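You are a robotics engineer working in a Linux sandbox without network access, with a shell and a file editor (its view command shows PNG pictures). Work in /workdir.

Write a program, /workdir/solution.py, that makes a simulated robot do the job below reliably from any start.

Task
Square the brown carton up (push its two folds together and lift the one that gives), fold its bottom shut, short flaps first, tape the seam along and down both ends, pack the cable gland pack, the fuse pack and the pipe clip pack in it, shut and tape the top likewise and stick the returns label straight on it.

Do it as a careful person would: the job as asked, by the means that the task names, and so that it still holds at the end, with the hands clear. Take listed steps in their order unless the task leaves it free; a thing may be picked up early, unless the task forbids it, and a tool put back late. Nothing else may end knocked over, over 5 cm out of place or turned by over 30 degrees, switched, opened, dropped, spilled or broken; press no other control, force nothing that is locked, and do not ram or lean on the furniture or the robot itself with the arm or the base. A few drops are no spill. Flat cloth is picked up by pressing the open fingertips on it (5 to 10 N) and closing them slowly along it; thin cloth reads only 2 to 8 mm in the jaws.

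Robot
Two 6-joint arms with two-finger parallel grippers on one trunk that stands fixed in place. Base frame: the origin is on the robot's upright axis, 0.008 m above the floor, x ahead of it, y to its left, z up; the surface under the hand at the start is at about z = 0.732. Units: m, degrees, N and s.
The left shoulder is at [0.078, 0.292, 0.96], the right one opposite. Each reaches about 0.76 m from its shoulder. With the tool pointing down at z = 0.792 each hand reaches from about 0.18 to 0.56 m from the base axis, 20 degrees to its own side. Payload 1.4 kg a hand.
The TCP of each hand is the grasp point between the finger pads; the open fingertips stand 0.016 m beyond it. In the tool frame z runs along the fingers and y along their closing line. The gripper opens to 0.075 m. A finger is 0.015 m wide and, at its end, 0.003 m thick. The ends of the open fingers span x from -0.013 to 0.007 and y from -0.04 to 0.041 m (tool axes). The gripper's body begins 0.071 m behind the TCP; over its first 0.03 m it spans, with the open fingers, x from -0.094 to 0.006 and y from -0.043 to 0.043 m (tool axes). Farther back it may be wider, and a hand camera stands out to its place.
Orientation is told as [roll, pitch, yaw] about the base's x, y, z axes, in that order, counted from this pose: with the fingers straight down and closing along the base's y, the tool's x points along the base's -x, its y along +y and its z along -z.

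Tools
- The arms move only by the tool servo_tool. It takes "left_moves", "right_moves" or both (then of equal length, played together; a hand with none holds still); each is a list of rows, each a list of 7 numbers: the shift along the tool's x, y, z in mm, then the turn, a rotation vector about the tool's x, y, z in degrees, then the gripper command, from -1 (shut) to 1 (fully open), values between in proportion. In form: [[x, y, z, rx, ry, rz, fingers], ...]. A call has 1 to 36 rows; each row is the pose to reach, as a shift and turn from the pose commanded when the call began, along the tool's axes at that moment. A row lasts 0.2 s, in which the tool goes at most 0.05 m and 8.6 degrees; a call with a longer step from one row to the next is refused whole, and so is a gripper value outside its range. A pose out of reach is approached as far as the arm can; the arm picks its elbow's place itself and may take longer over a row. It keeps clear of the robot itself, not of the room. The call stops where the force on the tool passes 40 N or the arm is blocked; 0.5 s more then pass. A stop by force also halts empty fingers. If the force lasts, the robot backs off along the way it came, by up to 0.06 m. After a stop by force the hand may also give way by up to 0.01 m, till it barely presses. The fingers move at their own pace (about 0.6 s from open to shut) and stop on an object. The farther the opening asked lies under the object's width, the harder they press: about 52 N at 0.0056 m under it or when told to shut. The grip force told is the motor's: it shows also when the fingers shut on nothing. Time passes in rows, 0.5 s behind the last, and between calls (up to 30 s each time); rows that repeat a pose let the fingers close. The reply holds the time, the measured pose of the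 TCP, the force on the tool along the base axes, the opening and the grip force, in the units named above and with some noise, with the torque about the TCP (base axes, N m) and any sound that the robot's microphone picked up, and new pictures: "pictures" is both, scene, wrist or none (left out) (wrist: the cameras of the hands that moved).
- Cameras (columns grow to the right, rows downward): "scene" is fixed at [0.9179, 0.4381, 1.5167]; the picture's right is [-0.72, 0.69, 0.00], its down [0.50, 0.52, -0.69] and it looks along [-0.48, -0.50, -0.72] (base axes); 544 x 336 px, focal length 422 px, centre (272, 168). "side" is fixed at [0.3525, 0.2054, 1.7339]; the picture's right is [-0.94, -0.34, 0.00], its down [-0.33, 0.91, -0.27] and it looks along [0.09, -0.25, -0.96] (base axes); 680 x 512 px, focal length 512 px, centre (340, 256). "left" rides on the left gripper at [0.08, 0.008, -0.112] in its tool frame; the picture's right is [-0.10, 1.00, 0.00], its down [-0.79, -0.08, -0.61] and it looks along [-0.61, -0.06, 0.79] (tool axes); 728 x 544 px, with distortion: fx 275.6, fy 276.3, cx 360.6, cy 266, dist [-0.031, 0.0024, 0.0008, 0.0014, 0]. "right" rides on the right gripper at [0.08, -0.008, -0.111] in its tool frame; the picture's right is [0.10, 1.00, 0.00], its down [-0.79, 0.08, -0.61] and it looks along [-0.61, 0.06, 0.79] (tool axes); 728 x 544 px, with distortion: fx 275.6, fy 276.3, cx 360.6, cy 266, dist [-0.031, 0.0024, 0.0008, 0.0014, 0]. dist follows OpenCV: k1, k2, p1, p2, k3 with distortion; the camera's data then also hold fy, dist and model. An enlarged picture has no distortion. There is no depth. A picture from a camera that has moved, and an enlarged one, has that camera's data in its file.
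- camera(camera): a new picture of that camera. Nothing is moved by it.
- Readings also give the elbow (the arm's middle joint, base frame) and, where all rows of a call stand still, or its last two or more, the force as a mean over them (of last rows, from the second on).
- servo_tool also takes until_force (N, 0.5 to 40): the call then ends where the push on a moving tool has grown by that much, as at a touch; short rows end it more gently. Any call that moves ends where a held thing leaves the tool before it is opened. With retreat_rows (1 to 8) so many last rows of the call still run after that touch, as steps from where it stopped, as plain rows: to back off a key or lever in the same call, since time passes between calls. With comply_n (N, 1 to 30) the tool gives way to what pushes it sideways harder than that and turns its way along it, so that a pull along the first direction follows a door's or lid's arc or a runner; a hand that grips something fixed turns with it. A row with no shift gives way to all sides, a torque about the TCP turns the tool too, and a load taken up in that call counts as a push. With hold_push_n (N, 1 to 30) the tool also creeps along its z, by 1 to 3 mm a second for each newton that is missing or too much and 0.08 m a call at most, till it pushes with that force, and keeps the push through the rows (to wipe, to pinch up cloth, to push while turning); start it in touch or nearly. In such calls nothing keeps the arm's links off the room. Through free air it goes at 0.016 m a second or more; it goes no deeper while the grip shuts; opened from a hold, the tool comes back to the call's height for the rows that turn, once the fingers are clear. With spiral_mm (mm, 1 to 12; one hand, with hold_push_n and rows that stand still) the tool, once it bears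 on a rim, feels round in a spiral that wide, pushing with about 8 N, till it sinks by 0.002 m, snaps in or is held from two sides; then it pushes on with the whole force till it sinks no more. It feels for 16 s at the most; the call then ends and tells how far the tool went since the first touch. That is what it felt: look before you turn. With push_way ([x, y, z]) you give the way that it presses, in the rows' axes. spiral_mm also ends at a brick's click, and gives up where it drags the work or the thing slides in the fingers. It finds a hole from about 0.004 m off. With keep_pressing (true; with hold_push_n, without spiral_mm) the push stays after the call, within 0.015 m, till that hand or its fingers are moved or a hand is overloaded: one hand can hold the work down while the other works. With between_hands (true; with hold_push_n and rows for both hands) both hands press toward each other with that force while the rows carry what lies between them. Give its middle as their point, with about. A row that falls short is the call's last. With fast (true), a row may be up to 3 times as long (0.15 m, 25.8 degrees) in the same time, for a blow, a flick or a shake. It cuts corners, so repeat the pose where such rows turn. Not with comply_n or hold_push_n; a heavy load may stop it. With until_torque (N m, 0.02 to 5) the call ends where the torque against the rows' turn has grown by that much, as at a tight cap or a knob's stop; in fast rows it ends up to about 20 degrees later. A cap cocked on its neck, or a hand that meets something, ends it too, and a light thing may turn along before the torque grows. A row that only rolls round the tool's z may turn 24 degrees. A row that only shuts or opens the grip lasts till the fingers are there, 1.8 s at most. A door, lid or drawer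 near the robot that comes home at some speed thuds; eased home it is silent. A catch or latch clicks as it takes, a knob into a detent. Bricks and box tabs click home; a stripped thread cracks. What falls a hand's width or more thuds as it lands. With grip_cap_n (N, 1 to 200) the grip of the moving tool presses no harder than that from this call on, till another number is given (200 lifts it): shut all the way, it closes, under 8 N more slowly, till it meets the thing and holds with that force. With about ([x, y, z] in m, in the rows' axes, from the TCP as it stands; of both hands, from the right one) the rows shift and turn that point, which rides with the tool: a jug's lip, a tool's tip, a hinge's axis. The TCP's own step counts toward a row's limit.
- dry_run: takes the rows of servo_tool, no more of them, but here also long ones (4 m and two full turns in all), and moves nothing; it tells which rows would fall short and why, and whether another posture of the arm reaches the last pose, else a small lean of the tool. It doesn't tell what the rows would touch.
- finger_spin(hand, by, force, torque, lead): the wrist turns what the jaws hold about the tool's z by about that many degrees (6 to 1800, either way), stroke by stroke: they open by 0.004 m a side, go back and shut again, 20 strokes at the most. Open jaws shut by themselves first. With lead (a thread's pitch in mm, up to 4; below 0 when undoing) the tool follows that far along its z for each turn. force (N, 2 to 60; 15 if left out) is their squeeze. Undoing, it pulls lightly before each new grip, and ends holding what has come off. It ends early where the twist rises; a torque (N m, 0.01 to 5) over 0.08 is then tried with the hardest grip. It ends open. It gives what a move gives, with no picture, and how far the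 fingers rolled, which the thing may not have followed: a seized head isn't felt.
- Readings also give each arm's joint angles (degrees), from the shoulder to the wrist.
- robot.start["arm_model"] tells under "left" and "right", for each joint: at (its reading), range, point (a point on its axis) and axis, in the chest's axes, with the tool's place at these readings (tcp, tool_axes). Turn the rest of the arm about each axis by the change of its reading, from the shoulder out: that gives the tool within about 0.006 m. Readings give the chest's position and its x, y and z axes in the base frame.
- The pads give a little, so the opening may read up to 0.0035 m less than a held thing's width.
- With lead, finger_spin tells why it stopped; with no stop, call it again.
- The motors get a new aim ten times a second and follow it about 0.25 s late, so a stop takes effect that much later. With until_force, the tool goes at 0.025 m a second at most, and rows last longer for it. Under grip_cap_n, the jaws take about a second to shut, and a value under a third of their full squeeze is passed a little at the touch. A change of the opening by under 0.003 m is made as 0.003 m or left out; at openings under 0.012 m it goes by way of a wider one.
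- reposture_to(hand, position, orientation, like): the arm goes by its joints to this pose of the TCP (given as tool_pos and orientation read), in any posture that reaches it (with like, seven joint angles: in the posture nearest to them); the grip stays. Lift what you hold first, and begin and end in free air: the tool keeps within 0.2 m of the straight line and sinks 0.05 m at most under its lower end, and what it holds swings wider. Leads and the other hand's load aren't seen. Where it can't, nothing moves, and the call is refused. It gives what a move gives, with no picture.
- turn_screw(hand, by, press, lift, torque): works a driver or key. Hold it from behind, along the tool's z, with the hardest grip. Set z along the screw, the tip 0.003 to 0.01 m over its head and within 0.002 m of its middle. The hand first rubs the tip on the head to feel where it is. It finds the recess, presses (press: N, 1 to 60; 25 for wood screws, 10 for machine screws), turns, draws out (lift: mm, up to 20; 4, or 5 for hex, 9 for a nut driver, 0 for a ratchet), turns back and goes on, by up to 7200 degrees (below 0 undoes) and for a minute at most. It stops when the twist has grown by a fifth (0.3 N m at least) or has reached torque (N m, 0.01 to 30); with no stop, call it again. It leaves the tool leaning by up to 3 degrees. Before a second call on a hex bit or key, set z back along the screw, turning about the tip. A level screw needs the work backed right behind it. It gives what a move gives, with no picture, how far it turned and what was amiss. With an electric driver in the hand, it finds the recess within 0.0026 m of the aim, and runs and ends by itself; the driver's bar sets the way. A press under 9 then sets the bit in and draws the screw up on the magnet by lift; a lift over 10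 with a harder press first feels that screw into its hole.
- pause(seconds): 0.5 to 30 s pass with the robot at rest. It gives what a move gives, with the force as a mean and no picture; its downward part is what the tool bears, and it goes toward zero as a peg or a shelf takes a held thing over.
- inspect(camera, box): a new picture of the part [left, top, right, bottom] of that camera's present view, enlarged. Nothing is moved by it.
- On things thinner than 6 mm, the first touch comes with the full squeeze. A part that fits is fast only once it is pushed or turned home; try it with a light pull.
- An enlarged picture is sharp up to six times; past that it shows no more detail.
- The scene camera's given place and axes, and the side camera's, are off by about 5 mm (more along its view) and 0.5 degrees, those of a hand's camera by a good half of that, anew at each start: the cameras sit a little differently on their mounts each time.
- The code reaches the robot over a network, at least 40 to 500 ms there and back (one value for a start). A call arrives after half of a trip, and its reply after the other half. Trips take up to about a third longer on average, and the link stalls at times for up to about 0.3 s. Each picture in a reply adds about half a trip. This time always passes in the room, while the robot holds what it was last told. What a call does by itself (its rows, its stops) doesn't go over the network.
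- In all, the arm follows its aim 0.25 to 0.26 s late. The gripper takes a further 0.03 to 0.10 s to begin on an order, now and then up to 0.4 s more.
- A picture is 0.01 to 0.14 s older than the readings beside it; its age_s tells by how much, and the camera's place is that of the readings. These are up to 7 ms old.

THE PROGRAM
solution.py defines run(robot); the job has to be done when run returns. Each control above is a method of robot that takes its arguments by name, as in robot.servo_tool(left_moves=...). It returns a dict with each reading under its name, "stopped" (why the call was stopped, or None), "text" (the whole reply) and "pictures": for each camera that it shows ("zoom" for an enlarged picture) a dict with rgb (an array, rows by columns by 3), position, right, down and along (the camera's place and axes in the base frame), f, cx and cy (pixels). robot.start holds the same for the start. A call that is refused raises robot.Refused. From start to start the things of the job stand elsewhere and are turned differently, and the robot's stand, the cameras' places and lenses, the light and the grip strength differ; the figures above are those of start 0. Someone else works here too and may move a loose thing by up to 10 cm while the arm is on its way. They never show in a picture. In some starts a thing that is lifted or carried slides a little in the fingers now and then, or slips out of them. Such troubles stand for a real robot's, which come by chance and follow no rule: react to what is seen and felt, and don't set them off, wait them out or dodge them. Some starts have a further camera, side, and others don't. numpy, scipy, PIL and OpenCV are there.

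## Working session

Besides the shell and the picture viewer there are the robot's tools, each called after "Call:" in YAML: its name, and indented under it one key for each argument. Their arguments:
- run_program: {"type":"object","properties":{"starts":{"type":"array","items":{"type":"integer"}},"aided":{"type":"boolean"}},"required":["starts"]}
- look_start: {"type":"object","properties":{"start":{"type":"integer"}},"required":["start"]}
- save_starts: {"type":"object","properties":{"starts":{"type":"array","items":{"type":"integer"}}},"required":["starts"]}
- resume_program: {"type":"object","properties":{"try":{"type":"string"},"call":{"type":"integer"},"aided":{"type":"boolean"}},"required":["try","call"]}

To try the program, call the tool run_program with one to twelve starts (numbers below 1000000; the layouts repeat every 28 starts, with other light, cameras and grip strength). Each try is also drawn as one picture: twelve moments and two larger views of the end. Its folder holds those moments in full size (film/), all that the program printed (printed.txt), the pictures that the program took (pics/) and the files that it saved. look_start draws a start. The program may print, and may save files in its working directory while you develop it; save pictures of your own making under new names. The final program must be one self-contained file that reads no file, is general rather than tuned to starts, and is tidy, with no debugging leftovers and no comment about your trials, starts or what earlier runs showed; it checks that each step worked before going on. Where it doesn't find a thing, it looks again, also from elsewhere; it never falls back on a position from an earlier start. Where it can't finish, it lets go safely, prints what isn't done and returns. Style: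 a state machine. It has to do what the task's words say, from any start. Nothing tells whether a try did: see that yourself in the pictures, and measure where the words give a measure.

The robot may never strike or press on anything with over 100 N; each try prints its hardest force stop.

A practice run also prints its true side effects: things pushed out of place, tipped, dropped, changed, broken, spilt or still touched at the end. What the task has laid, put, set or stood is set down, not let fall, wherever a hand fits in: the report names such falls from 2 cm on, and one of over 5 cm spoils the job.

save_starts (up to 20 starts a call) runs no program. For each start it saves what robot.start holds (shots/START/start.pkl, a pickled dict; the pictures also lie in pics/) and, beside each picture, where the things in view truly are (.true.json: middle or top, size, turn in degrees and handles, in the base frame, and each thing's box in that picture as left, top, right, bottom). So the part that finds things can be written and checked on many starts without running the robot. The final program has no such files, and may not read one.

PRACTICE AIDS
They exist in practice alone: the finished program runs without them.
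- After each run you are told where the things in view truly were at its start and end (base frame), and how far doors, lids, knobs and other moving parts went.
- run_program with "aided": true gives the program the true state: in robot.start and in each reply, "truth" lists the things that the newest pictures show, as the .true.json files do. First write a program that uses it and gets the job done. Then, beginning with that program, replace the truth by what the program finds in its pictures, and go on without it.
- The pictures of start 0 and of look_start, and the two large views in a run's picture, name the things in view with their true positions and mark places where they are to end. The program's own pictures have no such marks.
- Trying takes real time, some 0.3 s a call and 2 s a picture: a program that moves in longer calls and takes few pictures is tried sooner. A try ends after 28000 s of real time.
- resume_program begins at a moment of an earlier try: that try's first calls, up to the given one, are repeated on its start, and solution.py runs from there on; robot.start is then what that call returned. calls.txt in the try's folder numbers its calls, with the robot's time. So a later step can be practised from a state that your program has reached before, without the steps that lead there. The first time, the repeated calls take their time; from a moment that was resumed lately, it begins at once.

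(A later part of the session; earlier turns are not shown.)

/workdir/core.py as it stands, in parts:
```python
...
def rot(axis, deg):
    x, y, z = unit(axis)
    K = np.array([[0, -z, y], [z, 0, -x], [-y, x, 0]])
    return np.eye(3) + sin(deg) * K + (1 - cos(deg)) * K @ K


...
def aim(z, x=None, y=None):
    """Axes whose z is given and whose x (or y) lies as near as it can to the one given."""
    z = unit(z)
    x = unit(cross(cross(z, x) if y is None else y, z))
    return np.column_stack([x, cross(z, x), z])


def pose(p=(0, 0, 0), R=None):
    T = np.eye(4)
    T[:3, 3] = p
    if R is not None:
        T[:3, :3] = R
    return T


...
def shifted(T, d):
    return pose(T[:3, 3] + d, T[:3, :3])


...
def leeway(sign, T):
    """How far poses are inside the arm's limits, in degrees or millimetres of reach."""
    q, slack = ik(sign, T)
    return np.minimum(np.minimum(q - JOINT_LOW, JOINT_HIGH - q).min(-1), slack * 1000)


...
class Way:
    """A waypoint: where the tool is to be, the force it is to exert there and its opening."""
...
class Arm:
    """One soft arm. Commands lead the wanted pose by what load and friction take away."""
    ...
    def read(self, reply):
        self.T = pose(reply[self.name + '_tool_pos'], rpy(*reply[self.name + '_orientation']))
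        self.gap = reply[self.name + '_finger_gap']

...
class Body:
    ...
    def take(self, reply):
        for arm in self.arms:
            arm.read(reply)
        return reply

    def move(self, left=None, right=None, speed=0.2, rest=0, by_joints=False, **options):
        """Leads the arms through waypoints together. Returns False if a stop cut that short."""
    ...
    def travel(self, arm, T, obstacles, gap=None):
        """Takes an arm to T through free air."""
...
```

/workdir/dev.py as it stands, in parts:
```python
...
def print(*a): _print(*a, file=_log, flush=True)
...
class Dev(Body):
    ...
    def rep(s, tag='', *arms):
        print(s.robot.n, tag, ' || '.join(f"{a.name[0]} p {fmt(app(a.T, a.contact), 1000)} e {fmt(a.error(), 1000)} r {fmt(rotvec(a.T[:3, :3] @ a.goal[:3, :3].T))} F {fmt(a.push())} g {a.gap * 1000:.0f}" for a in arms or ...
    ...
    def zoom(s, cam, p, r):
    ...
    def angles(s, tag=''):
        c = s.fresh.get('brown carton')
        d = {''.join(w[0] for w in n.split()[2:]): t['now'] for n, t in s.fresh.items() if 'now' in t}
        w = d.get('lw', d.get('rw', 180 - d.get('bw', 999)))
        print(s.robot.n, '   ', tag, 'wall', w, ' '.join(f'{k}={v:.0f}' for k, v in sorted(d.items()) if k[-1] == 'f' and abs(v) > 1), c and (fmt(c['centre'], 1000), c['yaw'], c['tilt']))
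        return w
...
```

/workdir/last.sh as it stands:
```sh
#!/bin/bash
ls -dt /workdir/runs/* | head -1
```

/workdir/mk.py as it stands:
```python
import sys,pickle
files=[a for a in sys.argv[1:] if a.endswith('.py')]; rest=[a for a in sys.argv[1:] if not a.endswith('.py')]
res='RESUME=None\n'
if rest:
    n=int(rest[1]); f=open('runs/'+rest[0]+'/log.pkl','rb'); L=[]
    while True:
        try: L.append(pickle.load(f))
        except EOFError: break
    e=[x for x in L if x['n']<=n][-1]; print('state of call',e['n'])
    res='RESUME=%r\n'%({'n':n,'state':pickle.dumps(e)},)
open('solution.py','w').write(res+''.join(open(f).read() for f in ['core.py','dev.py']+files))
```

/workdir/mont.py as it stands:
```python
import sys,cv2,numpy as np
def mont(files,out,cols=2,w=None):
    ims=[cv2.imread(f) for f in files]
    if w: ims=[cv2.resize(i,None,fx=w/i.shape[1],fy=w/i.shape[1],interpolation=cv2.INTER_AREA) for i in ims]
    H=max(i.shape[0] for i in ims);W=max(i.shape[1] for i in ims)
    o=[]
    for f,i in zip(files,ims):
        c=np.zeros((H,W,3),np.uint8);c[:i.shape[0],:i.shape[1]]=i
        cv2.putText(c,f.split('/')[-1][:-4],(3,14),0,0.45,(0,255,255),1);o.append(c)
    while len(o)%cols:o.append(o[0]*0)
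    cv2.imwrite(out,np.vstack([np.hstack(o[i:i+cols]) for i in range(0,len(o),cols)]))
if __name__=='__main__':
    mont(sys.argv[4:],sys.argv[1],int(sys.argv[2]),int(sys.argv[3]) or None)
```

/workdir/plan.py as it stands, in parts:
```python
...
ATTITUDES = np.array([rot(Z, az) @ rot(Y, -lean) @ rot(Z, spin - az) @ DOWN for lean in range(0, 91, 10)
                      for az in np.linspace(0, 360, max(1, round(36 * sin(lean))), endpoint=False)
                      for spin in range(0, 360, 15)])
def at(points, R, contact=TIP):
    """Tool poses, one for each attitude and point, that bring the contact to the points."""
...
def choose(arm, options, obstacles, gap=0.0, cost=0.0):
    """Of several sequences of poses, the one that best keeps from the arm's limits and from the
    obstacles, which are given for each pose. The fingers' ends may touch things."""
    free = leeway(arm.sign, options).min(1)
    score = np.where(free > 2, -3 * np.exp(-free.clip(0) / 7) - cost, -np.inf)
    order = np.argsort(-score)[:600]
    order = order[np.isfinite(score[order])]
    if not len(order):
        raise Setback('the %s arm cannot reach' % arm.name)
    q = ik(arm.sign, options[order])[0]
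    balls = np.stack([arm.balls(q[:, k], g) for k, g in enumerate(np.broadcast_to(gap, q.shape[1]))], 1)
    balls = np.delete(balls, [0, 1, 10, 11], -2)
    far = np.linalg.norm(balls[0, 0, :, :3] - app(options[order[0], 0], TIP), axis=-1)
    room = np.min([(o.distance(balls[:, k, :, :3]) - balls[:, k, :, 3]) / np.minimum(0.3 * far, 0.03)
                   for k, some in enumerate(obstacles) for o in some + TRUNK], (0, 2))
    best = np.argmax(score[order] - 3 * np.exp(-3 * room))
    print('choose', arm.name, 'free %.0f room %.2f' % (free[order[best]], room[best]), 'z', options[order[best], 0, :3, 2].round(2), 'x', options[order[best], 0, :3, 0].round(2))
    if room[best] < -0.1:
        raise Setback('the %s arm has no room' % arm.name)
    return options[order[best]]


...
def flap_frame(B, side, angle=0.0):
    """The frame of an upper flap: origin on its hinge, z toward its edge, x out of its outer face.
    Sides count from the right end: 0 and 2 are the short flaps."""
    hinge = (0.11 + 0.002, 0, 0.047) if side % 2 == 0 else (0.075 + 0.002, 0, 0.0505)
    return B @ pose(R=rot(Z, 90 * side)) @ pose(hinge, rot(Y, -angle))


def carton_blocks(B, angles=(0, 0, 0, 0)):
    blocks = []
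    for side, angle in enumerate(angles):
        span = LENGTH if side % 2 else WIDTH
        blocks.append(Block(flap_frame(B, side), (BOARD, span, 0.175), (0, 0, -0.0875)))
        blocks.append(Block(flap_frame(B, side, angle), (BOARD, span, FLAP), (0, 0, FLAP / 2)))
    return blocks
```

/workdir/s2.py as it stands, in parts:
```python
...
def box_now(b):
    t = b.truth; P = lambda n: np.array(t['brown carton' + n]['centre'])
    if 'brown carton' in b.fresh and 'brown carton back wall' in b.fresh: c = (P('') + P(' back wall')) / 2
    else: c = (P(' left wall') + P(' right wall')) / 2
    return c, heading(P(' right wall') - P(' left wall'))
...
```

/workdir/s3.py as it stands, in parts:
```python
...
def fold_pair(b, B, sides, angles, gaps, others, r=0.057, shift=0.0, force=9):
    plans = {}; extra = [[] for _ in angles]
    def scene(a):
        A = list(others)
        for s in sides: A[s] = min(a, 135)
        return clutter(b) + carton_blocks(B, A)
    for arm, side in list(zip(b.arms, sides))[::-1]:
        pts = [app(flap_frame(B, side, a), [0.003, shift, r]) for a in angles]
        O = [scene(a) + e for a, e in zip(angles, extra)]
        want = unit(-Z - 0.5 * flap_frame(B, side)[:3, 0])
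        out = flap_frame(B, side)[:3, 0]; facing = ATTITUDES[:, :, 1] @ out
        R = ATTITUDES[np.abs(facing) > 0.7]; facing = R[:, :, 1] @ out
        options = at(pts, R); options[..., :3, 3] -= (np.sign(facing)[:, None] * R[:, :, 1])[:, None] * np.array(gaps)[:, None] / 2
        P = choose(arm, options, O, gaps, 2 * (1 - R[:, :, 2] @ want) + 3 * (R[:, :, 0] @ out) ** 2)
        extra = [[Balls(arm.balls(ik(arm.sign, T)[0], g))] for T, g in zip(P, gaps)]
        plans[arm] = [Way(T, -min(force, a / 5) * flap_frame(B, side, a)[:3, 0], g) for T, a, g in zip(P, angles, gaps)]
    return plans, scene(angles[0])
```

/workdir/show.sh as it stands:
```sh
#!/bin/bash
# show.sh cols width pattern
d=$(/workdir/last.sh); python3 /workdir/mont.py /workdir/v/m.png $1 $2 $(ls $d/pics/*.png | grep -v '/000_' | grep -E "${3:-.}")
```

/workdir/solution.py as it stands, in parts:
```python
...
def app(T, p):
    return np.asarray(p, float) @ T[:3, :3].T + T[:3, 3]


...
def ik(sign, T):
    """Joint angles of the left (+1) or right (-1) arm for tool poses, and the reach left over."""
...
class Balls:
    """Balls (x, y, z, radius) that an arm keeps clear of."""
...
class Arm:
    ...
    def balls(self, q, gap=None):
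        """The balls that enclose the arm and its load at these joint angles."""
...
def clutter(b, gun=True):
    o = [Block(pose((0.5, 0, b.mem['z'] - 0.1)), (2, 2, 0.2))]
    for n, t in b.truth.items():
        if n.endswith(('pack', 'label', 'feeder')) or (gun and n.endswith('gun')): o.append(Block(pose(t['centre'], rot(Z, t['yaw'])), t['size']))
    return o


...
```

Call:
resume_program:
  try: "028_start22"
  call: 30
  aided: true

```text
start 22: the program ran to its end; ended at 81 s after 19 calls; force stops 0; side effects: none; picture: runs/030_start22/film.png
truly, at the start (base frame, m): brown carton middle [0.388, 0.018, 0.744], turned -83.0 degrees; cable gland pack middle [0.334, 0.222, 0.762], turned -67.0 degrees; brown carton inside top [0.344, 0.013, 0.821], turned -83.0 degrees; fuse pack middle [0.437, 0.199, 0.752], turned -172.0 degrees; pipe clip pack middle [0.287, 0.366, 0.761], turned -46.0 degrees; returns label middle [0.553, 0.252, 0.817], turned -97.0 degrees; brown carton front bottom flap middle [0.3, 0.008, 0.744], turned to 0.0 degrees (shut 90.0, open 0.0); brown carton left bottom flap middle [0.299, 0.043, 0.751], turned to 0.0 degrees (shut 90.0, open 0.0); brown carton back bottom flap middle [0.318, -0.141, 0.753], turned to 0.0 degrees (shut 90.0, open 0.0); brown carton right bottom flap middle [0.326, -0.176, 0.747], turned to -0.0 degrees (shut 90.0, open 0.0); brown carton left wall middle [0.384, 0.053, 0.751], turned to 2.0 degrees (shut 90.0, open 0.0); brown carton back wall middle [0.406, -0.13, 0.753], turned to 178.0 degrees (shut 90.0, open 0.0); brown carton right wall middle [0.411, -0.166, 0.747], turned to 2.0 degrees (shut 90.0, open 0.0); brown carton front top flap middle [0.476, 0.029, 0.744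], turned to 0.0 degrees (shut 90.0, open 0.0); brown carton left top flap middle [0.468, 0.064, 0.751], turned to 0.0 degrees (shut 90.0, open 0.0); brown carton back top flap middle [0.494, -0.12, 0.753], turned to 0.0 degrees (shut 90.0, open 0.0)
truly, at the end (base frame, m): brown carton middle [0.324, -0.107, 0.869], turned -70.0 degrees; cable gland pack middle [0.334, 0.222, 0.762], turned -67.0 degrees; brown carton inside top [0.397, -0.081, 0.913], turned -70.0 degrees; fuse pack middle [0.437, 0.199, 0.752], turned -172.0 degrees; pipe clip pack middle [0.287, 0.366, 0.761], turned -46.0 degrees; returns label middle [0.553, 0.252, 0.817], turned -97.0 degrees; brown carton right bottom flap middle [0.422, -0.151, 0.919], turned to 84.6 degrees (shut 90.0, open 0.0); brown carton left bottom flap middle [0.371, -0.011, 0.923], turned to 78.4 degrees (shut 90.0, open 0.0); brown carton front bottom flap middle [0.324, -0.107, 0.958], turned to 0.0 degrees (shut 90.0, open 0.0); brown carton back bottom flap middle [0.469, -0.055, 0.958], turned to 0.5 degrees (shut 90.0, open 0.0); brown carton right wall middle [0.435, -0.186, 0.869], turned to 89.7 degrees (shut 90.0, open 0.0); brown carton left wall middle [0.359, 0.024, 0.869], turned to 89.7 degrees (shut 90.0, open 0.0); brown carton back wall middle [0.469, -0.055, 0.869], turned to 90.3 degrees (shut 90.0, open 0.0); brown carton right top flap middle [0.435, -0.186, 0.784], turned to -0.0 degrees (shut 90.0, open 0.0); brown carton left top flap middle [0.359, 0.024, 0.784], turned to -0.0 degrees (shut 90.0, open 0.0); brown carton front top flap middle [0.324, -0.108, 0.78], turned to -0.7 degrees (shut 90.0, open 0.0)
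truly, parts that move: brown carton front bottom flap turns from 90 (shut) to 0 (open) degrees: 0 at the start, 0 to 0 on the way, 0 at the end; brown carton left bottom flap turns from 90 (shut) to 0 (open) degrees: 0 at the start, 0 to 141.4 on the way, 78.4 at the end; brown carton back bottom flap turns from 90 (shut) to 0 (open) degrees: 0 at the start, 0 to 0.6 on the way, 0.5 at the end; brown carton right bottom flap turns from 90 (shut) to 0 (open) degrees: -0 at the start, -0 to 151.6 on the way, 84.6 at the end; brown carton left wall turns from 90 (shut) to 0 (open) degrees: 2 at the start, 2 to 92.4 on the way, 89.7 at the end; brown carton back wall turns from 90 (shut) to 0 (open) degrees: 178 at the start, 87.6 to 178 on the way, 90.3 at the end; brown carton right wall turns from 90 (shut) to 0 (open) degrees: 2 at the start, 2 to 92.4 on the way, 89.7 at the end; brown carton front top flap turns from 90 (shut) to 0 (open) degrees: 0 at the start, -2.8 to 2.1 on the way, -0.7 at the end
```

```bash
cd /workdir && cat $(./last.sh)/log.txt | cut -c1-150; ./show.sh 1 700 zoom
```

```text
[ 0.393 -0.081  0.869] -70.10456866523435
choose right free 33 room 0.09 z [ 0.25  0.43 -0.87] x [-0.43 -0.75 -0.5 ]
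choose left free 28 room -0.06 z [ 0.3  -0.17 -0.94] x [-0.69 -0.71 -0.09]
33      wall 76.3  ('317,-91,869', -70.0, 90)
34 0 l p 361,6,980 e -1,2,-2 r 1,0,0 F 0,-0,-0 g 55 || r p 419,-173,972 e 1,-1,-1 r -0,-0,-1 F 0,0,0 g 56
34      wall 76.3 rbf=1 ('316,-89,869', -70.0, 90)
35 15 l p 368,-9,980 e 1,1,-1 r 1,0,-0 F 1,-3,-2 g 55 || r p 413,-159,971 e 1,-1,-1 r -0,0,-1 F -1,3,-1 g 57
35      wall 86.9 ftf=1 lbf=12 rbf=12 ('319,-102,869', -71.0, 90)
36 30 l p 373,-25,973 e -0,-2,-3 r 0,0,-0 F 2,-4,-2 g 55 || r p 407,-141,966 e -0,4,-1 r 1,0,-0 F -2,4,-2 g 57
36      wall 88.4 ftf=1 lbf=32 rbf=28 ('319,-102,869', -71.0, 90)
37 45 l p 378,-41,954 e 1,-7,-13 r -0,0,-1 F 1,-3,-2 g 55 || r p 397,-126,954 e -6,8,-5 r 1,1,1 F -3,3,-3 g 57
37      wall 90.4 ftf=2 lbf=60 rbf=50 ('318,-103,869', -72.0, 90)
38 60 l p 380,-46,942 e -1,-3,-14 r 0,1,-0 F 1,-2,-4 g 55 || r p 394,-119,942 e -5,6,-5 r 1,1,1 F -2,2,-4 g 57
38      wall 90.4 ftf=2 lbf=75 rbf=67 ('317,-103,869', -72.0, 90)
39 75 l p 377,-44,921 e -1,-1,-19 r 1,1,-0 F -0,0,-3 g 37 || r p 395,-121,917 e -9,2,-17 r -1,2,0 F -2,-0,-3 g 37
39      wall 92.4 ftf=2 lbf=95 rbf=98 ('316,-104,869', -73.0, 90)
40 90 l p 375,-38,916 e 2,1,-6 r 1,-1,-0 F -1,1,-5 g 19 || r p 395,-130,896 e -16,-4,-23 r -2,4,1 F -0,-2,-2 g 18
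40      wall 92.4 ftf=1 lbf=97 rbf=121 ('317,-104,869', -73.0, 90)
41 105 l p 356,-16,882 e -10,15,-22 r 5,3,-0 F -1,2,-3 g 0 || r p 401,-143,879 e -19,-11,-25 r -3,5,-0 F 1,-2,-3 g 0
41      wall 91.1 ftf=1 lbf=135 rbf=138 ('313,-103,869', -72.0, 90)
42 120 l p 355,-12,877 e -10,15,-13 r 4,2,-1 F -1,3,-5 g 0 || r p 406,-152,870 e -15,-16,-20 r -4,4,-1 F 2,-3,-3 g 0
42      wall 90.6 lbf=141 rbf=152 ('314,-102,869', -72.0, 90)
43 135 l p 360,-11,877 e -1,8,-1 r 3,-0,-1 F -2,4,-7 g 0 || r p 412,-150,870 e -13,-7,-8 r -3,3,-1 F 4,-5,-5 g 0
43      wall 90.6 ftf=-3 lbf=140 rbf=150 ('319,-101,869', -72.0, 90)
46 8 l p 371,-33,895 e 6,-5,4 r -1,-1,-0 F 0,-0,-2 g 0 || r p 417,-134,891 e -4,1,1 r 1,1,0 F 0,-0,-0 g 0
46      wall 89.7 ftf=-2 lbf=118 rbf=126 ('326,-107,869', -70.0, 90)
47 6 l p 372,-38,922 e -1,1,-0 r 0,0,-0 F 0,-0,-1 g 0 || r p 412,-127,920 e 1,-1,1 r 0,-1,-0 F -1,-1,2 g 0
47      wall 89.7 lbf=89 rbf=96 ('325,-107,869', -70.0, 90)
48 4 l p 380,-42,955 e -1,1,-1 r -0,0,0 F -0,0,-0 g 0 || r p 397,-127,945 e -1,-2,-2 r -0,0,-0 F -1,-1,2 g 0
48      wall 89.7 lbf=78 rbf=85 ('324,-107,869', -70.0, 90)
49 2 l p 372,-23,974 e -1,0,-2 r 0,0,0 F -1,1,2 g 0 || r p 405,-144,967 e -2,1,-0 r 0,-0,0 F -1,-1,3 g 0
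49      wall 89.7 lbf=78 rbf=85 ('324,-107,869', -70.0, 90)
```

```bash
cd /workdir
python3 - <<'E'
s=open('s3.py').read()
s=s.replace("[0.003, shift, r]) for a in angles]","[0.003, shift[arm is b.right], r]) for a in angles]")
open('s3.py','w').write(s)
E
cat > e9.py <<'E'
def run(robot):
    b = Dev(robot)
    c, yaw = box_now(b); B = pose(c, rot(Z, yaw)); print(c, yaw)
    A = (0, 20, 40, 60, 75, 90)
    plans, O = fold_pair(b, B, (1, 3), A, [0] * 6, (80, 0, 80, 0), r=0.052, shift=(0.05, -0.04), force=7)
    b.move(*(shifted(arm.goal, 0.06 * Z - arm.sign * 0.05 * B[:3, 0]) for arm in b.arms))
    for arm in b.arms: b.travel(arm, shifted(plans[arm][0].T, 0.01 * Z + arm.sign * 0.025 * B[:3, 1]), O, 0)
    for i, a in enumerate(A):
        b.move(*(plans[arm][i] for arm in b.arms), speed=0.08); b.rep(a)
        if b.angles() < 65: return
    b.zoom('scene', B[:3, 3] + 0.05 * Z, 0.2)
    for f, t in ((7, 0.5), (12, 0.5), (12, 20)):
        b.move(*([plans[arm][3], Way(plans[arm][-1].T, -f * Z)] for arm in b.arms), speed=0.08); b.rep(); b.take(b.robot.pause(seconds=t)); b.angles()
        b.move(*([plans[arm][i].T for i in (4, 3, 2, 1)] for arm in b.arms), speed=0.08); b.angles()
    b.take(b.robot.pause(seconds=20)); b.angles()
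E
python3 mk.py plan.py s1.py s2.py s3.py e9.py 030_start22 49
```

```text
state of call 49
```

Call:
resume_program:
  try: "030_start22"
  call: 49
  aided: true

```text
start 22: the program ran to its end; ended at 158 s after 21 calls; force stops 1, the hardest at 44 N; side effects: pk carton back is still touched; pk carton front bottom is still touched; picture: runs/031_start22/film.png
truly, at the start (base frame, m): brown carton middle [0.388, 0.018, 0.744], turned -83.0 degrees; cable gland pack middle [0.334, 0.222, 0.762], turned -67.0 degrees; brown carton inside top [0.344, 0.013, 0.821], turned -83.0 degrees; fuse pack middle [0.437, 0.199, 0.752], turned -172.0 degrees; pipe clip pack middle [0.287, 0.366, 0.761], turned -46.0 degrees; returns label middle [0.553, 0.252, 0.817], turned -97.0 degrees; brown carton front bottom flap middle [0.3, 0.008, 0.744], turned to 0.0 degrees (shut 90.0, open 0.0); brown carton left bottom flap middle [0.299, 0.043, 0.751], turned to 0.0 degrees (shut 90.0, open 0.0); brown carton back bottom flap middle [0.318, -0.141, 0.753], turned to 0.0 degrees (shut 90.0, open 0.0); brown carton right bottom flap middle [0.326, -0.176, 0.747], turned to -0.0 degrees (shut 90.0, open 0.0); brown carton left wall middle [0.384, 0.053, 0.751], turned to 2.0 degrees (shut 90.0, open 0.0); brown carton back wall middle [0.406, -0.13, 0.753], turned to 178.0 degrees (shut 90.0, open 0.0); brown carton right wall middle [0.411, -0.166, 0.747], turned to 2.0 degrees (shut 90.0, open 0.0); brown carton front top flap middle [0.476, 0.029, 0.744], turned to 0.0 degrees (shut 90.0, open 0.0); brown carton left top flap middle [0.468, 0.064, 0.751], turned to 0.0 degrees (shut 90.0, open 0.0); brown carton back top flap middle [0.494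, -0.12, 0.753], turned to 0.0 degrees (shut 90.0, open 0.0)
truly, at the end (base frame, m): brown carton middle [0.34, -0.111, 0.899], turned -60.0 degrees; cable gland pack middle [0.334, 0.222, 0.762], turned -67.0 degrees; brown carton inside top [0.402, -0.077, 0.954], turned -60.0 degrees; fuse pack middle [0.437, 0.199, 0.752], turned -172.0 degrees; pipe clip pack middle [0.287, 0.366, 0.761], turned -46.0 degrees; returns label middle [0.553, 0.252, 0.817], turned -97.0 degrees; brown carton front bottom flap middle [0.333, -0.118, 0.988], turned to 3.0 degrees (shut 90.0, open 0.0); brown carton back bottom flap middle [0.464, -0.05, 1.007], turned to 3.7 degrees (shut 90.0, open 0.0); brown carton back wall middle [0.475, -0.04, 0.919], turned to 92.1 degrees (shut 90.0, open 0.0); brown carton left bottom flap middle [0.364, -0.016, 0.966], turned to 77.6 degrees (shut 90.0, open 0.0); brown carton left wall middle [0.352, 0.022, 0.913], turned to 87.9 degrees (shut 90.0, open 0.0); brown carton right bottom flap middle [0.44, -0.144, 0.957], turned to 84.1 degrees (shut 90.0, open 0.0); brown carton back top flap middle [0.483, -0.033, 0.831], turned to 1.4 degrees (shut 90.0, open 0.0); brown carton front top flap middle [0.348, -0.103, 0.811], turned to -1.3 degrees (shut 90.0, open 0.0); brown carton left top flap middle [0.36, 0.029, 0.829], turned to -0.0 degrees (shut 90.0, open 0.0); brown carton right wall middle [0.463, -0.173, 0.906], turned to 87.9 degrees (shut 90.0, open 0.0)
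truly, parts that move: brown carton front bottom flap turns from 90 (shut) to 0 (open) degrees: 0 at the start, 0 to 16 on the way, 3 at the end; brown carton left bottom flap turns from 90 (shut) to 0 (open) degrees: 0 at the start, 0 to 141.4 on the way, 77.6 at the end; brown carton back bottom flap turns from 90 (shut) to 0 (open) degrees: 0 at the start, 0 to 16.5 on the way, 3.7 at the end; brown carton right bottom flap turns from 90 (shut) to 0 (open) degrees: -0 at the start, -0 to 151.6 on the way, 84.1 at the end; brown carton left wall turns from 90 (shut) to 0 (open) degrees: 2 at the start, 2 to 92.4 on the way, 87.9 at the end; brown carton back wall turns from 90 (shut) to 0 (open) degrees: 178 at the start, 87.6 to 178 on the way, 92.1 at the end; brown carton right wall turns from 90 (shut) to 0 (open) degrees: 2 at the start, 2 to 92.4 on the way, 87.9 at the end; brown carton front top flap turns from 90 (shut) to 0 (open) degrees: 0 at the start, -4.8 to 2.1 on the way, -1.3 at the end
```

```bash
cd /workdir && cat $(./last.sh)/log.txt | cut -c1-150; ./show.sh 1 700 zoom; grep -n "def grip" -A45 base.py | cut -c1-220
```

```text
[ 0.396 -0.081  0.869] -70.10456866523435
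choose right free 43 room 0.66 z [ 0.47  0.17 -0.87] x [ 0.48 -0.87  0.09]
choose left free 19 room 0.41 z [-0.22 -0.84 -0.5 ] x [-0.12  0.53 -0.84]
53 0 l p 456,-7,972 e 1,0,1 r -0,-0,0 F 0,-1,-0 g 0 || r p 306,-68,969 e -1,3,-2 r 0,0,-0 F 3,0,-3 g 0
53      wall 89.6 btf=1 lbf=78 rbf=84 ('325,-107,869', -70.0, 90)
54 20 l p 446,-8,970 e 9,5,0 r -0,-1,1 F -5,-4,-4 g 0 || r p 323,-68,968 e -2,-3,-1 r -1,0,-1 F 6,2,-4 g 0
54      wall 89.4 bbf=10 btf=2 fbf=11 lbf=79 rbf=84 ('332,-109,869', -67.0, 90)
55 40 l p 446,-9,968 e 24,10,7 r -0,-6,2 F -8,-6,-8 g 0 || r p 331,-67,963 e -9,-8,1 r -2,1,-0 F 11,4,-11 g 0
55      wall 90.1 bbf=14 btf=5 fbf=16 ftf=-3 lbf=79 rbf=84 ('337,-109,869', -67.0, 90)
56 60 l p 451,-9,954 e 40,13,5 r 1,-9,3 F -8,-6,-9 g 0 || r p 328,-76,932 e -24,-21,-16 r -5,6,-1 F 10,4,-11 g 0
56      wall 89.5 bbf=16 btf=5 fbf=8 ftf=-2 lbf=79 rbf=84 ('345,-113,869', -64.0, 90)
57 75 l p 454,-8,942 e 49,16,6 r 1,-11,4 F -7,-6,-10 g 0 || r p 325,-77,919 e -32,-24,-17 r -5,8,-1 F 11,3,-13 g 0
57      wall 88.4 bbf=13 btf=3 fbf=4 ftf=-2 lbf=78 rbf=84 ('346,-114,869', -62.0, 90)
58 90 l p 463,-5,925 e 60,20,2 r 3,-13,5 F -7,-5,-8 g 0 || r p 328,-74,918 e -32,-22,-5 r -4,7,-1 F 12,3,-17 g 0
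58      wall 88.3 bbf=8 btf=5 fbf=3 ftf=-5 lbf=78 rbf=84 ('349,-112,869', -62.0, 90)
61  l p 461,-1,909 e 58,25,-14 r 5,-11,6 F -7,-5,-6 g 0 || r p 327,-74,918 e -32,-22,-5 r -4,7,-1 F 12,4,-17 g 0
62      wall 90.2 bbf=5 btf=4 fbf=4 ftf=-4 lbf=78 rbf=84 ('349,-112,869', -62.0, 90)
63      wall 87.9 bbf=4 btf=1 fbf=3 ftf=-1 lbf=78 rbf=84 ('340,-110,902', -62.0, 81)
64  l p 453,10,882 e 50,36,-41 r 9,-8,6 F -6,-5,-7 g 0 || r p 322,-68,913 e -38,-17,-10 r -3,8,0 F 11,2,-21 g 0
65      wall 88.2 bbf=6 btf=4 fbf=2 ftf=-3 lbf=78 rbf=84 ('347,-105,869', -58.0, 90)
66      wall 87.9 bbf=4 btf=1 fbf=3 ftf=-1 lbf=78 rbf=84 ('342,-113,909', -61.0, 82)
STOP 67 stopped in row 5 (right hand): the force on the tool passed its limit at 44 N (the readings are from after the stop); the commanded pose is no
67  l p 455,9,896 e 0,0,0 r 0,0,0 F 0,0,0 g 0 || r p 318,-75,921 e 0,0,0 r 0,0,0 F 0,0,0 g 0
68      wall 89.0 bbf=4 btf=1 fbf=3 lbf=78 rbf=84 ('345,-110,869', -57.0, 90)
69      wall 87.9 bbf=4 btf=1 fbf=3 ftf=-1 lbf=78 rbf=84 ('340,-111,899', -60.0, 83)
70      wall 87.9 bbf=4 btf=1 fbf=3 ftf=-1 lbf=78 rbf=84 ('340,-111,899', -60.0, 82)
158:def grip(tau, gx, flip=False, z=0.029):
159-    t = np.radians(tau); return pose([gx, -0.02, z], aim([np.sin(t), 0, -np.cos(t)], y=[0, -1 if flip else 1, 0]))
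160-def gun_at(p, t, pitch):
161-    a = np.radians(45 - pitch); x = -(np.cos(a) * t + np.sin(a) * Z); z = np.cross(Z, t)
162-    R = np.column_stack([x, np.cross(z, x), z]); return pose(p - R @ [0.103, -0.061, 0.029], R)
163-def gun_frame(b):
164-    g = b.truth['blue tape gun']; R = rot(Z, g['yaw'])
165-    return pose(np.array(g['centre']) + R @ [0.038, 0.003, -0.029], R)
166-def jpath(side, A, B, n=10):
167-    a, b = ik(side, A)[0], ik(side, B)[0]
168-    return [chain(side, a + (b - a) * (i + 1) / n)[0] for i in range(n)]
169-def loaded(side, T, loads):
170-    q, _ = ik(side, T)
171-    T0, P, A = chain(side, q)
172-    tau = sum(np.cross(A, np.asarray(p) - P) @ np.asarray(F, float) for p, F in loads)
173-    return chain(side, q + np.degrees(tau / KP))[0]
174-ROLLER = np.array([0.103, -0.061, 0.029])
175-def gun_cmd(G, H, F=(0, 0, 0), W=4.3):
176-    return loaded('right', G @ H, [(app(G, [-0.01, -0.01, 0.029]), W * Z), (app(G, ROLLER), F)])
177-def look_from(side, c, p, up=Z):
178-    s = 1 if side == 'left' else -1
179-    a = unit(np.array(p) - c); r = unit(np.cross(a, up)); d = np.cross(a, r)
180-    at = unit([-0.61, -0.06 * s, 0.79]); rt = unit([-0.1 * s, 1, 0]); dt = np.cross(at, rt); rt = np.cross(dt, at)
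181-    R = np.column_stack([r, d, a]) @ np.column_stack([rt, dt, at]).T
182-    return pose(np.array(c) - R @ [0.08, 0.008 * s, -0.112], R)
183-def news(b):
184-    for n, t in b.fresh.items():
185-        if 'tape' in n: print('    ', t)
186-def gun_servo(b, G, H, F=(0, 0, 0), n=2, v=0.05, **kw):
187-    F = np.asarray(F, float); off = b.mem.setdefault('off', np.zeros(6))
188-    for i in range(n):
189-        q = ik('right', gun_cmd(G, H, F))[0] + off
190-        b.move(right=chain('right', q)[0], v=v, **kw); kw = {}
191-        M = b.T['right'] @ inv(H); e = app(M, ROLLER) - app(G, ROLLER)
192-        G2 = pose(unit(F) * (unit(F) @ e)) @ G if F.any() else G
193-        off += 0.8 * (ik('right', G2 @ H)[0] - ik('right', b.T['right'])[0])
194-    print('roller err', (e * 1000).round(0), rotvec(M[:3, :3] @ G[:3, :3].T).round(0), 'off', off.round(1), 'F', b.o['right_ft_force'])
```

```bash
cd /workdir && cat > e9.py <<'E'
def run(robot):
    b = Dev(robot)
    c, yaw = box_now(b); B = pose(c, rot(Z, yaw)); print(c, yaw)
    A = (45, 80, 100, 120, 135, 150, 165, 175)
    plans = {}; extra = [[] for a in A]
    for arm, side in ((b.left, 2), (b.right, 0)):
        pts = [app(flap_frame(B, side, a), [0.005, 0, 0.05]) for a in A]
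        O = [clutter(b) + carton_blocks(B, (a, 0, a, 0)) + e for a, e in zip(A, extra)]
        P = choose(arm, at(pts, ATTITUDES), O, 0)
        extra = [[Balls(arm.balls(ik(arm.sign, T)[0], 0))] for T in P]
        plans[arm] = [Way(T, -4 * flap_frame(B, side, a)[:3, 0] * (a > 80)) for T, a in zip(P, A)]
    for arm in (b.right, b.left): b.travel(arm, plans[arm][0].T, O[0][:-1], 0)
    for n, t in ((3, 30), (4, 30), (5, 0.5), (5, 30), (6, 0.5), (7, 0.5), (8, 0.5)):
        b.move(*(plans[arm][:n] for arm in b.arms), speed=0.08); b.rep(A[n - 1]); b.take(b.robot.pause(seconds=t)); b.angles()
        b.move(*([w.T for w in plans[arm][:n][::-1]] for arm in b.arms), speed=0.08); b.angles()
    b.take(b.robot.pause(seconds=20)); b.angles()
E
python3 mk.py plan.py s1.py s2.py s3.py e9.py 030_start22 49; sed -i 's/room\[best\] < -0.1/room[best] < -1/' solution.py
```

```text
state of call 49
```

Call:
resume_program:
  try: "030_start22"
  call: 49
  aided: true

```text
start 22: the program ran to its end; ended at 237 s after 24 calls; force stops 0; side effects: none; picture: runs/032_start22/film.png
truly, at the start (base frame, m): brown carton middle [0.388, 0.018, 0.744], turned -83.0 degrees; cable gland pack middle [0.334, 0.222, 0.762], turned -67.0 degrees; brown carton inside top [0.344, 0.013, 0.821], turned -83.0 degrees; fuse pack middle [0.437, 0.199, 0.752], turned -172.0 degrees; pipe clip pack middle [0.287, 0.366, 0.761], turned -46.0 degrees; returns label middle [0.553, 0.252, 0.817], turned -97.0 degrees; brown carton front bottom flap middle [0.3, 0.008, 0.744], turned to 0.0 degrees (shut 90.0, open 0.0); brown carton left bottom flap middle [0.299, 0.043, 0.751], turned to 0.0 degrees (shut 90.0, open 0.0); brown carton back bottom flap middle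 [0.318, -0.141, 0.753], turned to 0.0 degrees (shut 90.0, open 0.0); brown carton right bottom flap middle [0.326, -0.176, 0.747], turned to -0.0 degrees (shut 90.0, open 0.0); brown carton left wall middle [0.384, 0.053, 0.751], turned to 2.0 degrees (shut 90.0, open 0.0); brown carton back wall middle [0.406, -0.13, 0.753], turned to 178.0 degrees (shut 90.0, open 0.0); brown carton right wall middle [0.411, -0.166, 0.747], turned to 2.0 degrees (shut 90.0, open 0.0); brown carton front top flap middle [0.476, 0.029, 0.744], turned to 0.0 degrees (shut 90.0, open 0.0); brown carton left top flap middle [0.468, 0.064, 0.751], turned to 0.0 degrees (shut 90.0, open 0.0); brown carton back top flap middle [0.494, -0.12, 0.753], turned to 0.0 degrees (shut 90.0, open 0.0)
truly, at the end (base frame, m): brown carton middle [0.323, -0.107, 0.869], turned -68.0 degrees; cable gland pack middle [0.334, 0.222, 0.762], turned -67.0 degrees; brown carton inside top [0.394, -0.078, 0.913], turned -68.0 degrees; fuse pack middle [0.437, 0.199, 0.752], turned -172.0 degrees; pipe clip pack middle [0.287, 0.366, 0.761], turned -46.0 degrees; returns label middle [0.553, 0.252, 0.817], turned -97.0 degrees; brown carton right bottom flap middle [0.424, -0.149, 0.917], turned to 87.2 degrees (shut 90.0, open 0.0); brown carton front bottom flap middle [0.323, -0.107, 0.958], turned to 0.0 degrees (shut 90.0, open 0.0); brown carton back bottom flap middle [0.468, -0.056, 0.958], turned to 0.5 degrees (shut 90.0, open 0.0); brown carton right wall middle [0.437, -0.185, 0.869], turned to 87.4 degrees (shut 90.0, open 0.0); brown carton left bottom flap middle [0.367, -0.013, 0.923], turned to 78.2 degrees (shut 90.0, open 0.0); brown carton back wall middle [0.468, -0.056, 0.869],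 turned to 92.6 degrees (shut 90.0, open 0.0); brown carton right top flap middle [0.437, -0.185, 0.784], turned to -0.0 degrees (shut 90.0, open 0.0); brown carton left wall middle [0.354, 0.023, 0.869], turned to 87.4 degrees (shut 90.0, open 0.0); brown carton front top flap middle [0.323, -0.107, 0.78], turned to -0.6 degrees (shut 90.0, open 0.0); brown carton back top flap middle [0.467, -0.056, 0.78], turned to 1.3 degrees (shut 90.0, open 0.0)
truly, parts that move: brown carton front bottom flap turns from 90 (shut) to 0 (open) degrees: 0 at the start, 0 to 0 on the way, 0 at the end; brown carton left bottom flap turns from 90 (shut) to 0 (open) degrees: 0 at the start, 0 to 78.4 on the way, 78.2 at the end; brown carton back bottom flap turns from 90 (shut) to 0 (open) degrees: 0 at the start, 0 to 0.5 on the way, 0.5 at the end; brown carton right bottom flap turns from 90 (shut) to 0 (open) degrees: -0 at the start, -0 to 87.2 on the way, 87.2 at the end; brown carton left wall turns from 90 (shut) to 0 (open) degrees: 2 at the start, 2 to 89.7 on the way, 87.4 at the end; brown carton back wall turns from 90 (shut) to 0 (open) degrees: 178 at the start, 90.3 to 178 on the way, 92.6 at the end; brown carton right wall turns from 90 (shut) to 0 (open) degrees: 2 at the start, 2 to 89.7 on the way, 87.4 at the end; brown carton front top flap turns from 90 (shut) to 0 (open) degrees: 0 at the start, -0.7 to 0 on the way, -0.6 at the end
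```

```bash
cd /workdir && cat $(./last.sh)/log.txt | cut -c1-150
```

```text
[ 0.396 -0.081  0.869] -70.10456866523435
choose left free 37 room -0.60 z [ 0.75  0.17 -0.64] x [-0.08  0.98  0.17]
choose right free 22 room -0.05 z [ 0.3  -0.17 -0.94] x [-0.27 -0.96  0.09]
STOP 52 stopped in row 2 (left hand): the arm was blocked (arm near the other arm); the commanded pose is now the measured one
52 100 l p 367,63,1054 e 0,0,0 r 0,0,0 F 0,0,0 g 0 || r p 421,-154,956 e 0,0,0 r 0,0,0 F 0,0,0 g 0
53      wall 89.7 btf=1 lbf=78 rbf=85 ('324,-107,869', -70.0, 90)
54      wall 89.7 btf=1 lbf=78 rbf=85 ('324,-107,869', -70.0, 90)
55 120 l p 367,63,1054 e -7,81,158 r -36,3,29 F -5,-17,42 g 0 || r p 420,-150,946 e 1,-7,51 r 3,1,-0 F 6,1,-6 g 0
56      wall 89.7 btf=1 lbf=78 rbf=85 ('324,-107,869', -70.0, 90)
57      wall 89.7 btf=1 lbf=78 rbf=85 ('324,-107,869', -70.0, 90)
58 135 l p 365,65,1039 e -7,77,155 r -33,3,29 F -3,-18,41 g 0 || r p 422,-158,934 e 0,-8,50 r 2,1,-0 F 7,-0,-7 g 0
59      wall 89.7 btf=1 lbf=78 rbf=85 ('324,-107,869', -70.0, 90)
60      wall 89.7 btf=1 lbf=78 rbf=85 ('324,-107,869', -70.0, 90)
61 135 l p 364,64,1038 e -8,76,154 r -34,3,29 F -3,-17,41 g 0 || r p 422,-158,934 e 1,-8,50 r 2,1,-1 F 7,-0,-7 g 0
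62      wall 89.7 btf=1 lbf=78 rbf=85 ('324,-107,869', -70.0, 90)
63      wall 89.7 btf=1 lbf=78 rbf=85 ('324,-107,869', -70.0, 90)
64 150 l p 358,70,1031 e -11,73,155 r -33,2,29 F -1,-17,39 g 0 || r p 427,-168,926 e 2,-9,50 r 1,0,-1 F 8,-1,-8 g 0
65      wall 89.7 btf=1 lbf=78 rbf=85 ('324,-107,869', -70.0, 90)
66      wall 89.7 btf=1 lbf=78 rbf=85 ('324,-107,869', -70.0, 90)
67 165 l p 351,76,1022 e -13,68,153 r -32,2,30 F 2,-18,37 g 0 || r p 433,-181,922 e 5,-11,53 r 1,-1,-1 F 7,-1,-6 g 0
68      wall 88.5 btf=1 lbf=78 rbf=86 ('324,-110,869', -69.0, 90)
69      wall 87.4 btf=1 lbf=78 rbf=86 ('323,-107,869', -69.0, 90)
70 175 l p 344,80,1019 e -18,64,152 r -32,2,30 F 6,-17,34 g 0 || r p 437,-190,921 e 5,-13,54 r 1,-1,-1 F 7,-0,-5 g 0
71      wall 87.4 btf=1 lbf=78 rbf=87 ('324,-112,869', -68.0, 90)
72      wall 87.4 btf=1 lbf=78 rbf=87 ('323,-107,869', -68.0, 90)
73      wall 87.4 btf=1 lbf=78 rbf=87 ('323,-107,869', -68.0, 90)
```

```bash
cd /workdir && cat > ld.py <<'E'
import pickle,sys
exec(open('core.py').read()); exec(open('plan.py').read())
np.set_printoptions(precision=3, suppress=True, linewidth=160)
def load(run):
    f=open('runs/'+run+'/log.pkl','rb'); L={}
    while True:
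        try: e=pickle.load(f); L[e['n']]=e
        except EOFError: return L
def arms(e):
    A=[Arm(n,e['o']) for n in ('left','right')]
    for a,d in zip(A,e['arms']): a.__dict__.update(d)
    return A
E
python3 - <<'E'
exec(open('/workdir/ld.py').read())
for run,ns in (('032_start22',(52,55,64,70,71)),('030_start22',(37,38,39,40)),('031_start22',(55,))):
  L=load(run)
  for n in ns:
    A=arms(L[n]); b=[a.balls(ik(a.sign,a.T)[0]) for a in A]
    d=cdist(b[0][:,:3],b[1][:,:3])-b[0][:,3:]-b[1][:,3]
    print(run,n,d.min().round(3),np.unravel_index(d.argmin(),d.shape), d[20:,20:].min().round(3))
print(load('032_start22')[55]['o']['text'][:600])
E
```

```text
032_start22 52 0.013 (np.int64(40), np.int64(41)) 0.013
032_start22 55 0.013 (np.int64(40), np.int64(42)) 0.013
032_start22 64 0.023 (np.int64(40), np.int64(42)) 0.023
032_start22 70 0.048 (np.int64(40), np.int64(42)) 0.048Traceback (most recent call last):
  File "<stdin>", line 5, in <module>
KeyError: 71
```

```bash
cd /workdir && cat > e9.py <<'E'
def run(robot):
    b = Dev(robot)
    c, yaw = box_now(b); B = pose(c, rot(Z, yaw)); print(c, yaw)
    A = (45, 80, 100, 120, 135, 150, 165, 175)
    Rl = aim(B[:3, :3] @ [0.5, 0.2, -0.8], x=-B[:3, 0]); Rr = aim(B[:3, :3] @ [-0.05, 0.1, -1], x=B[:3, 0] - 0.3 * B[:3, 1])
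    L = at([app(flap_frame(B, 2, a), [0.005, 0, 0.04]) for a in (45, 80, 110)], Rl)
    P = at([app(flap_frame(B, 0, a), [0.005, 0, 0.05]) for a in A], Rr); print(leeway(1, L), leeway(-1, P))
    P = [Way(T, -4 * flap_frame(B, 0, a)[:3, 0] * (a > 80)) for T, a in zip(P, A)]
    O = clutter(b) + carton_blocks(B, (80, 0, 80, 0))
    b.travel(b.left, L[0], O, 0); b.travel(b.right, P[0].T, O, 0)
    b.move([L[1], Way(L[2], -4 * Z - 2 * B[:3, 0])], speed=0.08)
    for n, t in ((4, 30), (5, 0.5), (5, 30), (6, 0.5), (7, 0.5), (8, 0.5)):
        assert b.move(right=P[:n], speed=0.08); b.rep(A[n - 1]); b.take(b.robot.pause(seconds=t)); b.angles()
        b.move(right=[w.T for w in P[:n][::-1]], speed=0.08); b.angles()
    b.take(b.robot.pause(seconds=20)); b.angles()
E
python3 mk.py plan.py s1.py s2.py s3.py e9.py 030_start22 49
```

```text
state of call 49
```

Call:
resume_program:
  try: "030_start22"
  call: 49
  aided: true

```text
start 22: the program ran to its end; ended at 206 s after 22 calls; force stops 0; side effects: pk carton left bottom is still touched; picture: runs/033_start22/film.png
truly, at the start (base frame, m): brown carton middle [0.388, 0.018, 0.744], turned -83.0 degrees; cable gland pack middle [0.334, 0.222, 0.762], turned -67.0 degrees; brown carton inside top [0.344, 0.013, 0.821], turned -83.0 degrees; fuse pack middle [0.437, 0.199, 0.752], turned -172.0 degrees; pipe clip pack middle [0.287, 0.366, 0.761], turned -46.0 degrees; returns label middle [0.553, 0.252, 0.817], turned -97.0 degrees; brown carton front bottom flap middle [0.3, 0.008, 0.744], turned to 0.0 degrees (shut 90.0, open 0.0); brown carton left bottom flap middle [0.299, 0.043, 0.751], turned to 0.0 degrees (shut 90.0, open 0.0); brown carton back bottom flap middle [0.318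, -0.141, 0.753], turned to 0.0 degrees (shut 90.0, open 0.0); brown carton right bottom flap middle [0.326, -0.176, 0.747], turned to -0.0 degrees (shut 90.0, open 0.0); brown carton left wall middle [0.384, 0.053, 0.751], turned to 2.0 degrees (shut 90.0, open 0.0); brown carton back wall middle [0.406, -0.13, 0.753], turned to 178.0 degrees (shut 90.0, open 0.0); brown carton right wall middle [0.411, -0.166, 0.747], turned to 2.0 degrees (shut 90.0, open 0.0); brown carton front top flap middle [0.476, 0.029, 0.744], turned to 0.0 degrees (shut 90.0, open 0.0); brown carton left top flap middle [0.468, 0.064, 0.751], turned to 0.0 degrees (shut 90.0, open 0.0); brown carton back top flap middle [0.494, -0.12, 0.753], turned to 0.0 degrees (shut 90.0, open 0.0)
truly, at the end (base frame, m): brown carton middle [0.293, -0.013, 0.869], turned -70.0 degrees; cable gland pack middle [0.334, 0.222, 0.762], turned -67.0 degrees; brown carton inside top [0.365, 0.013, 0.913], turned -70.0 degrees; fuse pack middle [0.437, 0.199, 0.752], turned -172.0 degrees; pipe clip pack middle [0.287, 0.366, 0.761], turned -46.0 degrees; returns label middle [0.553, 0.252, 0.817], turned -97.0 degrees; brown carton left bottom flap middle [0.339, 0.08, 0.923], turned to 78.4 degrees (shut 90.0, open 0.0); brown carton front bottom flap middle [0.293, -0.013, 0.958], turned to 0.0 degrees (shut 90.0, open 0.0); brown carton right bottom flap middle [0.392, -0.059, 0.919], turned to 84.3 degrees (shut 90.0, open 0.0); brown carton back wall middle [0.439, 0.033, 0.869], turned to 92.6 degrees (shut 90.0, open 0.0); brown carton left wall middle [0.328, 0.115, 0.869], turned to 87.4 degrees (shut 90.0, open 0.0); brown carton back bottom flap middle [0.439, 0.033, 0.958], turned to 0.5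 degrees (shut 90.0, open 0.0); brown carton right wall middle [0.404, -0.095, 0.869], turned to 87.4 degrees (shut 90.0, open 0.0); brown carton front top flap middle [0.292, -0.013, 0.78], turned to -0.4 degrees (shut 90.0, open 0.0); brown carton back top flap middle [0.439, 0.033, 0.78], turned to 1.1 degrees (shut 90.0, open 0.0); brown carton left top flap middle [0.328, 0.115, 0.784], turned to -0.1 degrees (shut 90.0, open 0.0)
truly, parts that move: brown carton front bottom flap turns from 90 (shut) to 0 (open) degrees: 0 at the start, 0 to 0 on the way, 0 at the end; brown carton left bottom flap turns from 90 (shut) to 0 (open) degrees: 0 at the start, 0 to 127.2 on the way, 78.4 at the end; brown carton back bottom flap turns from 90 (shut) to 0 (open) degrees: 0 at the start, 0 to 0.5 on the way, 0.5 at the end; brown carton right bottom flap turns from 90 (shut) to 0 (open) degrees: -0 at the start, -0 to 84.6 on the way, 84.3 at the end; brown carton left wall turns from 90 (shut) to 0 (open) degrees: 2 at the start, 2 to 89.7 on the way, 87.4 at the end; brown carton back wall turns from 90 (shut) to 0 (open) degrees: 178 at the start, 90.3 to 178 on the way, 92.6 at the end; brown carton right wall turns from 90 (shut) to 0 (open) degrees: 2 at the start, 2 to 89.7 on the way, 87.4 at the end; brown carton front top flap turns from 90 (shut) to 0 (open) degrees: 0 at the start, -0.7 to 0 on the way, -0.4 at the end
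```

```bash
cd /workdir && cat $(./last.sh)/log.txt | cut -c1-150
```

```text
[ 0.396 -0.081  0.869] -70.10456866523435
[54.113 57.951 62.497] [14.973 20.589 24.386 28.061 30.475 32.41  33.728 34.215]
53 120 l p 358,7,885 e -14,20,-22 r 5,4,1 F 0,0,-3 g 0 || r p 416,-152,887 e -3,-9,-8 r -2,1,-0 F 1,-1,-2 g 0
54      wall 87.4 btf=1 lbf=81 rbf=84 ('293,-14,869', -70.0, 90)
55      wall 87.4 btf=1 lbf=81 rbf=84 ('293,-14,869', -70.0, 90)
56 135 l p 358,7,884 e -14,20,-23 r 5,4,1 F 0,0,-3 g 0 || r p 420,-164,878 e -2,-14,-6 r -3,1,-1 F 1,-1,-3 g 0
57      wall 87.4 btf=1 lbf=81 rbf=84 ('293,-14,869', -70.0, 90)
58      wall 87.4 btf=1 lbf=80 rbf=84 ('293,-14,869', -70.0, 90)
59 135 l p 357,7,884 e -14,20,-23 r 5,4,1 F 0,0,-3 g 0 || r p 419,-165,877 e -2,-15,-7 r -3,1,-1 F 0,-1,-1 g 0
60      wall 87.4 btf=1 lbf=80 rbf=84 ('293,-14,869', -70.0, 90)
61      wall 87.4 btf=1 lbf=80 rbf=84 ('293,-13,869', -70.0, 90)
62 150 l p 357,7,884 e -14,20,-23 r 5,4,1 F 0,0,-3 g 0 || r p 424,-175,869 e -1,-16,-6 r -3,0,-1 F 1,-1,-2 g 0
63      wall 87.4 btf=1 lbf=79 rbf=84 ('293,-13,869', -70.0, 90)
64      wall 87.4 btf=1 lbf=79 rbf=84 ('293,-13,869', -70.0, 90)
65 165 l p 357,7,884 e -15,20,-23 r 5,4,1 F 1,-0,-3 g 0 || r p 431,-187,867 e 2,-18,-2 r -4,-1,-1 F 1,-1,-3 g 0
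66      wall 87.4 btf=1 lbf=78 rbf=84 ('293,-13,869', -70.0, 90)
67      wall 87.4 btf=1 lbf=78 rbf=84 ('293,-13,869', -70.0, 90)
68 175 l p 357,7,884 e -15,20,-23 r 5,4,1 F 1,-0,-3 g 0 || r p 436,-195,865 e 4,-18,-1 r -4,-1,-1 F 1,-1,-2 g 0
69      wall 87.4 btf=1 lbf=78 rbf=84 ('293,-13,869', -70.0, 90)
70      wall 87.4 btf=1 lbf=78 rbf=84 ('293,-13,869', -70.0, 90)
71      wall 87.4 btf=1 lbf=78 rbf=84 ('293,-13,869', -70.0, 90)
```

```bash
cd /workdir && cat > e9.py <<'E'
def run(robot):
    b = Dev(robot)
    c, yaw = box_now(b); B = pose(c, rot(Z, yaw)); print(c, yaw)
    A = (45, 80, 100, 120, 135, 150, 165, 175)
    Rl = aim(B[:3, :3] @ [0.25, 0.2, -0.9], x=-B[:3, 0]); Rr = aim(B[:3, :3] @ [-0.15, 0.1, -1], x=B[:3, 0] - 0.3 * B[:3, 1])
    W = []
    for s, side, R in ((1, 2, Rl), (-1, 0, Rr)):
        P = at([app(flap_frame(B, side, a), [0.005, 0, 0.05]) for a in A], R); print(leeway(s, P))
        W.append([Way(T, -4 * flap_frame(B, side, a)[:3, 0] * (a > 80)) for T, a in zip(P, A)])
    O = clutter(b) + carton_blocks(B, (80, 0, 80, 0))
    b.travel(b.left, W[0][0].T, O, 0); b.travel(b.right, W[1][0].T, O, 0)
    for n, t in ((4, 30), (5, 0.5), (5, 30), (6, 0.5), (7, 0.5), (8, 0.5)):
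        assert b.move(*(P[:n] for P in W), speed=0.08); b.rep(A[n - 1]); b.take(b.robot.pause(seconds=t)); b.angles()
        b.move(*([w.T for w in P[:n][::-1]] for P in W), speed=0.08); b.angles()
    b.take(b.robot.pause(seconds=20)); b.angles()
E
python3 mk.py plan.py s1.py s2.py s3.py e9.py 030_start22 49
```

```text
state of call 49
```

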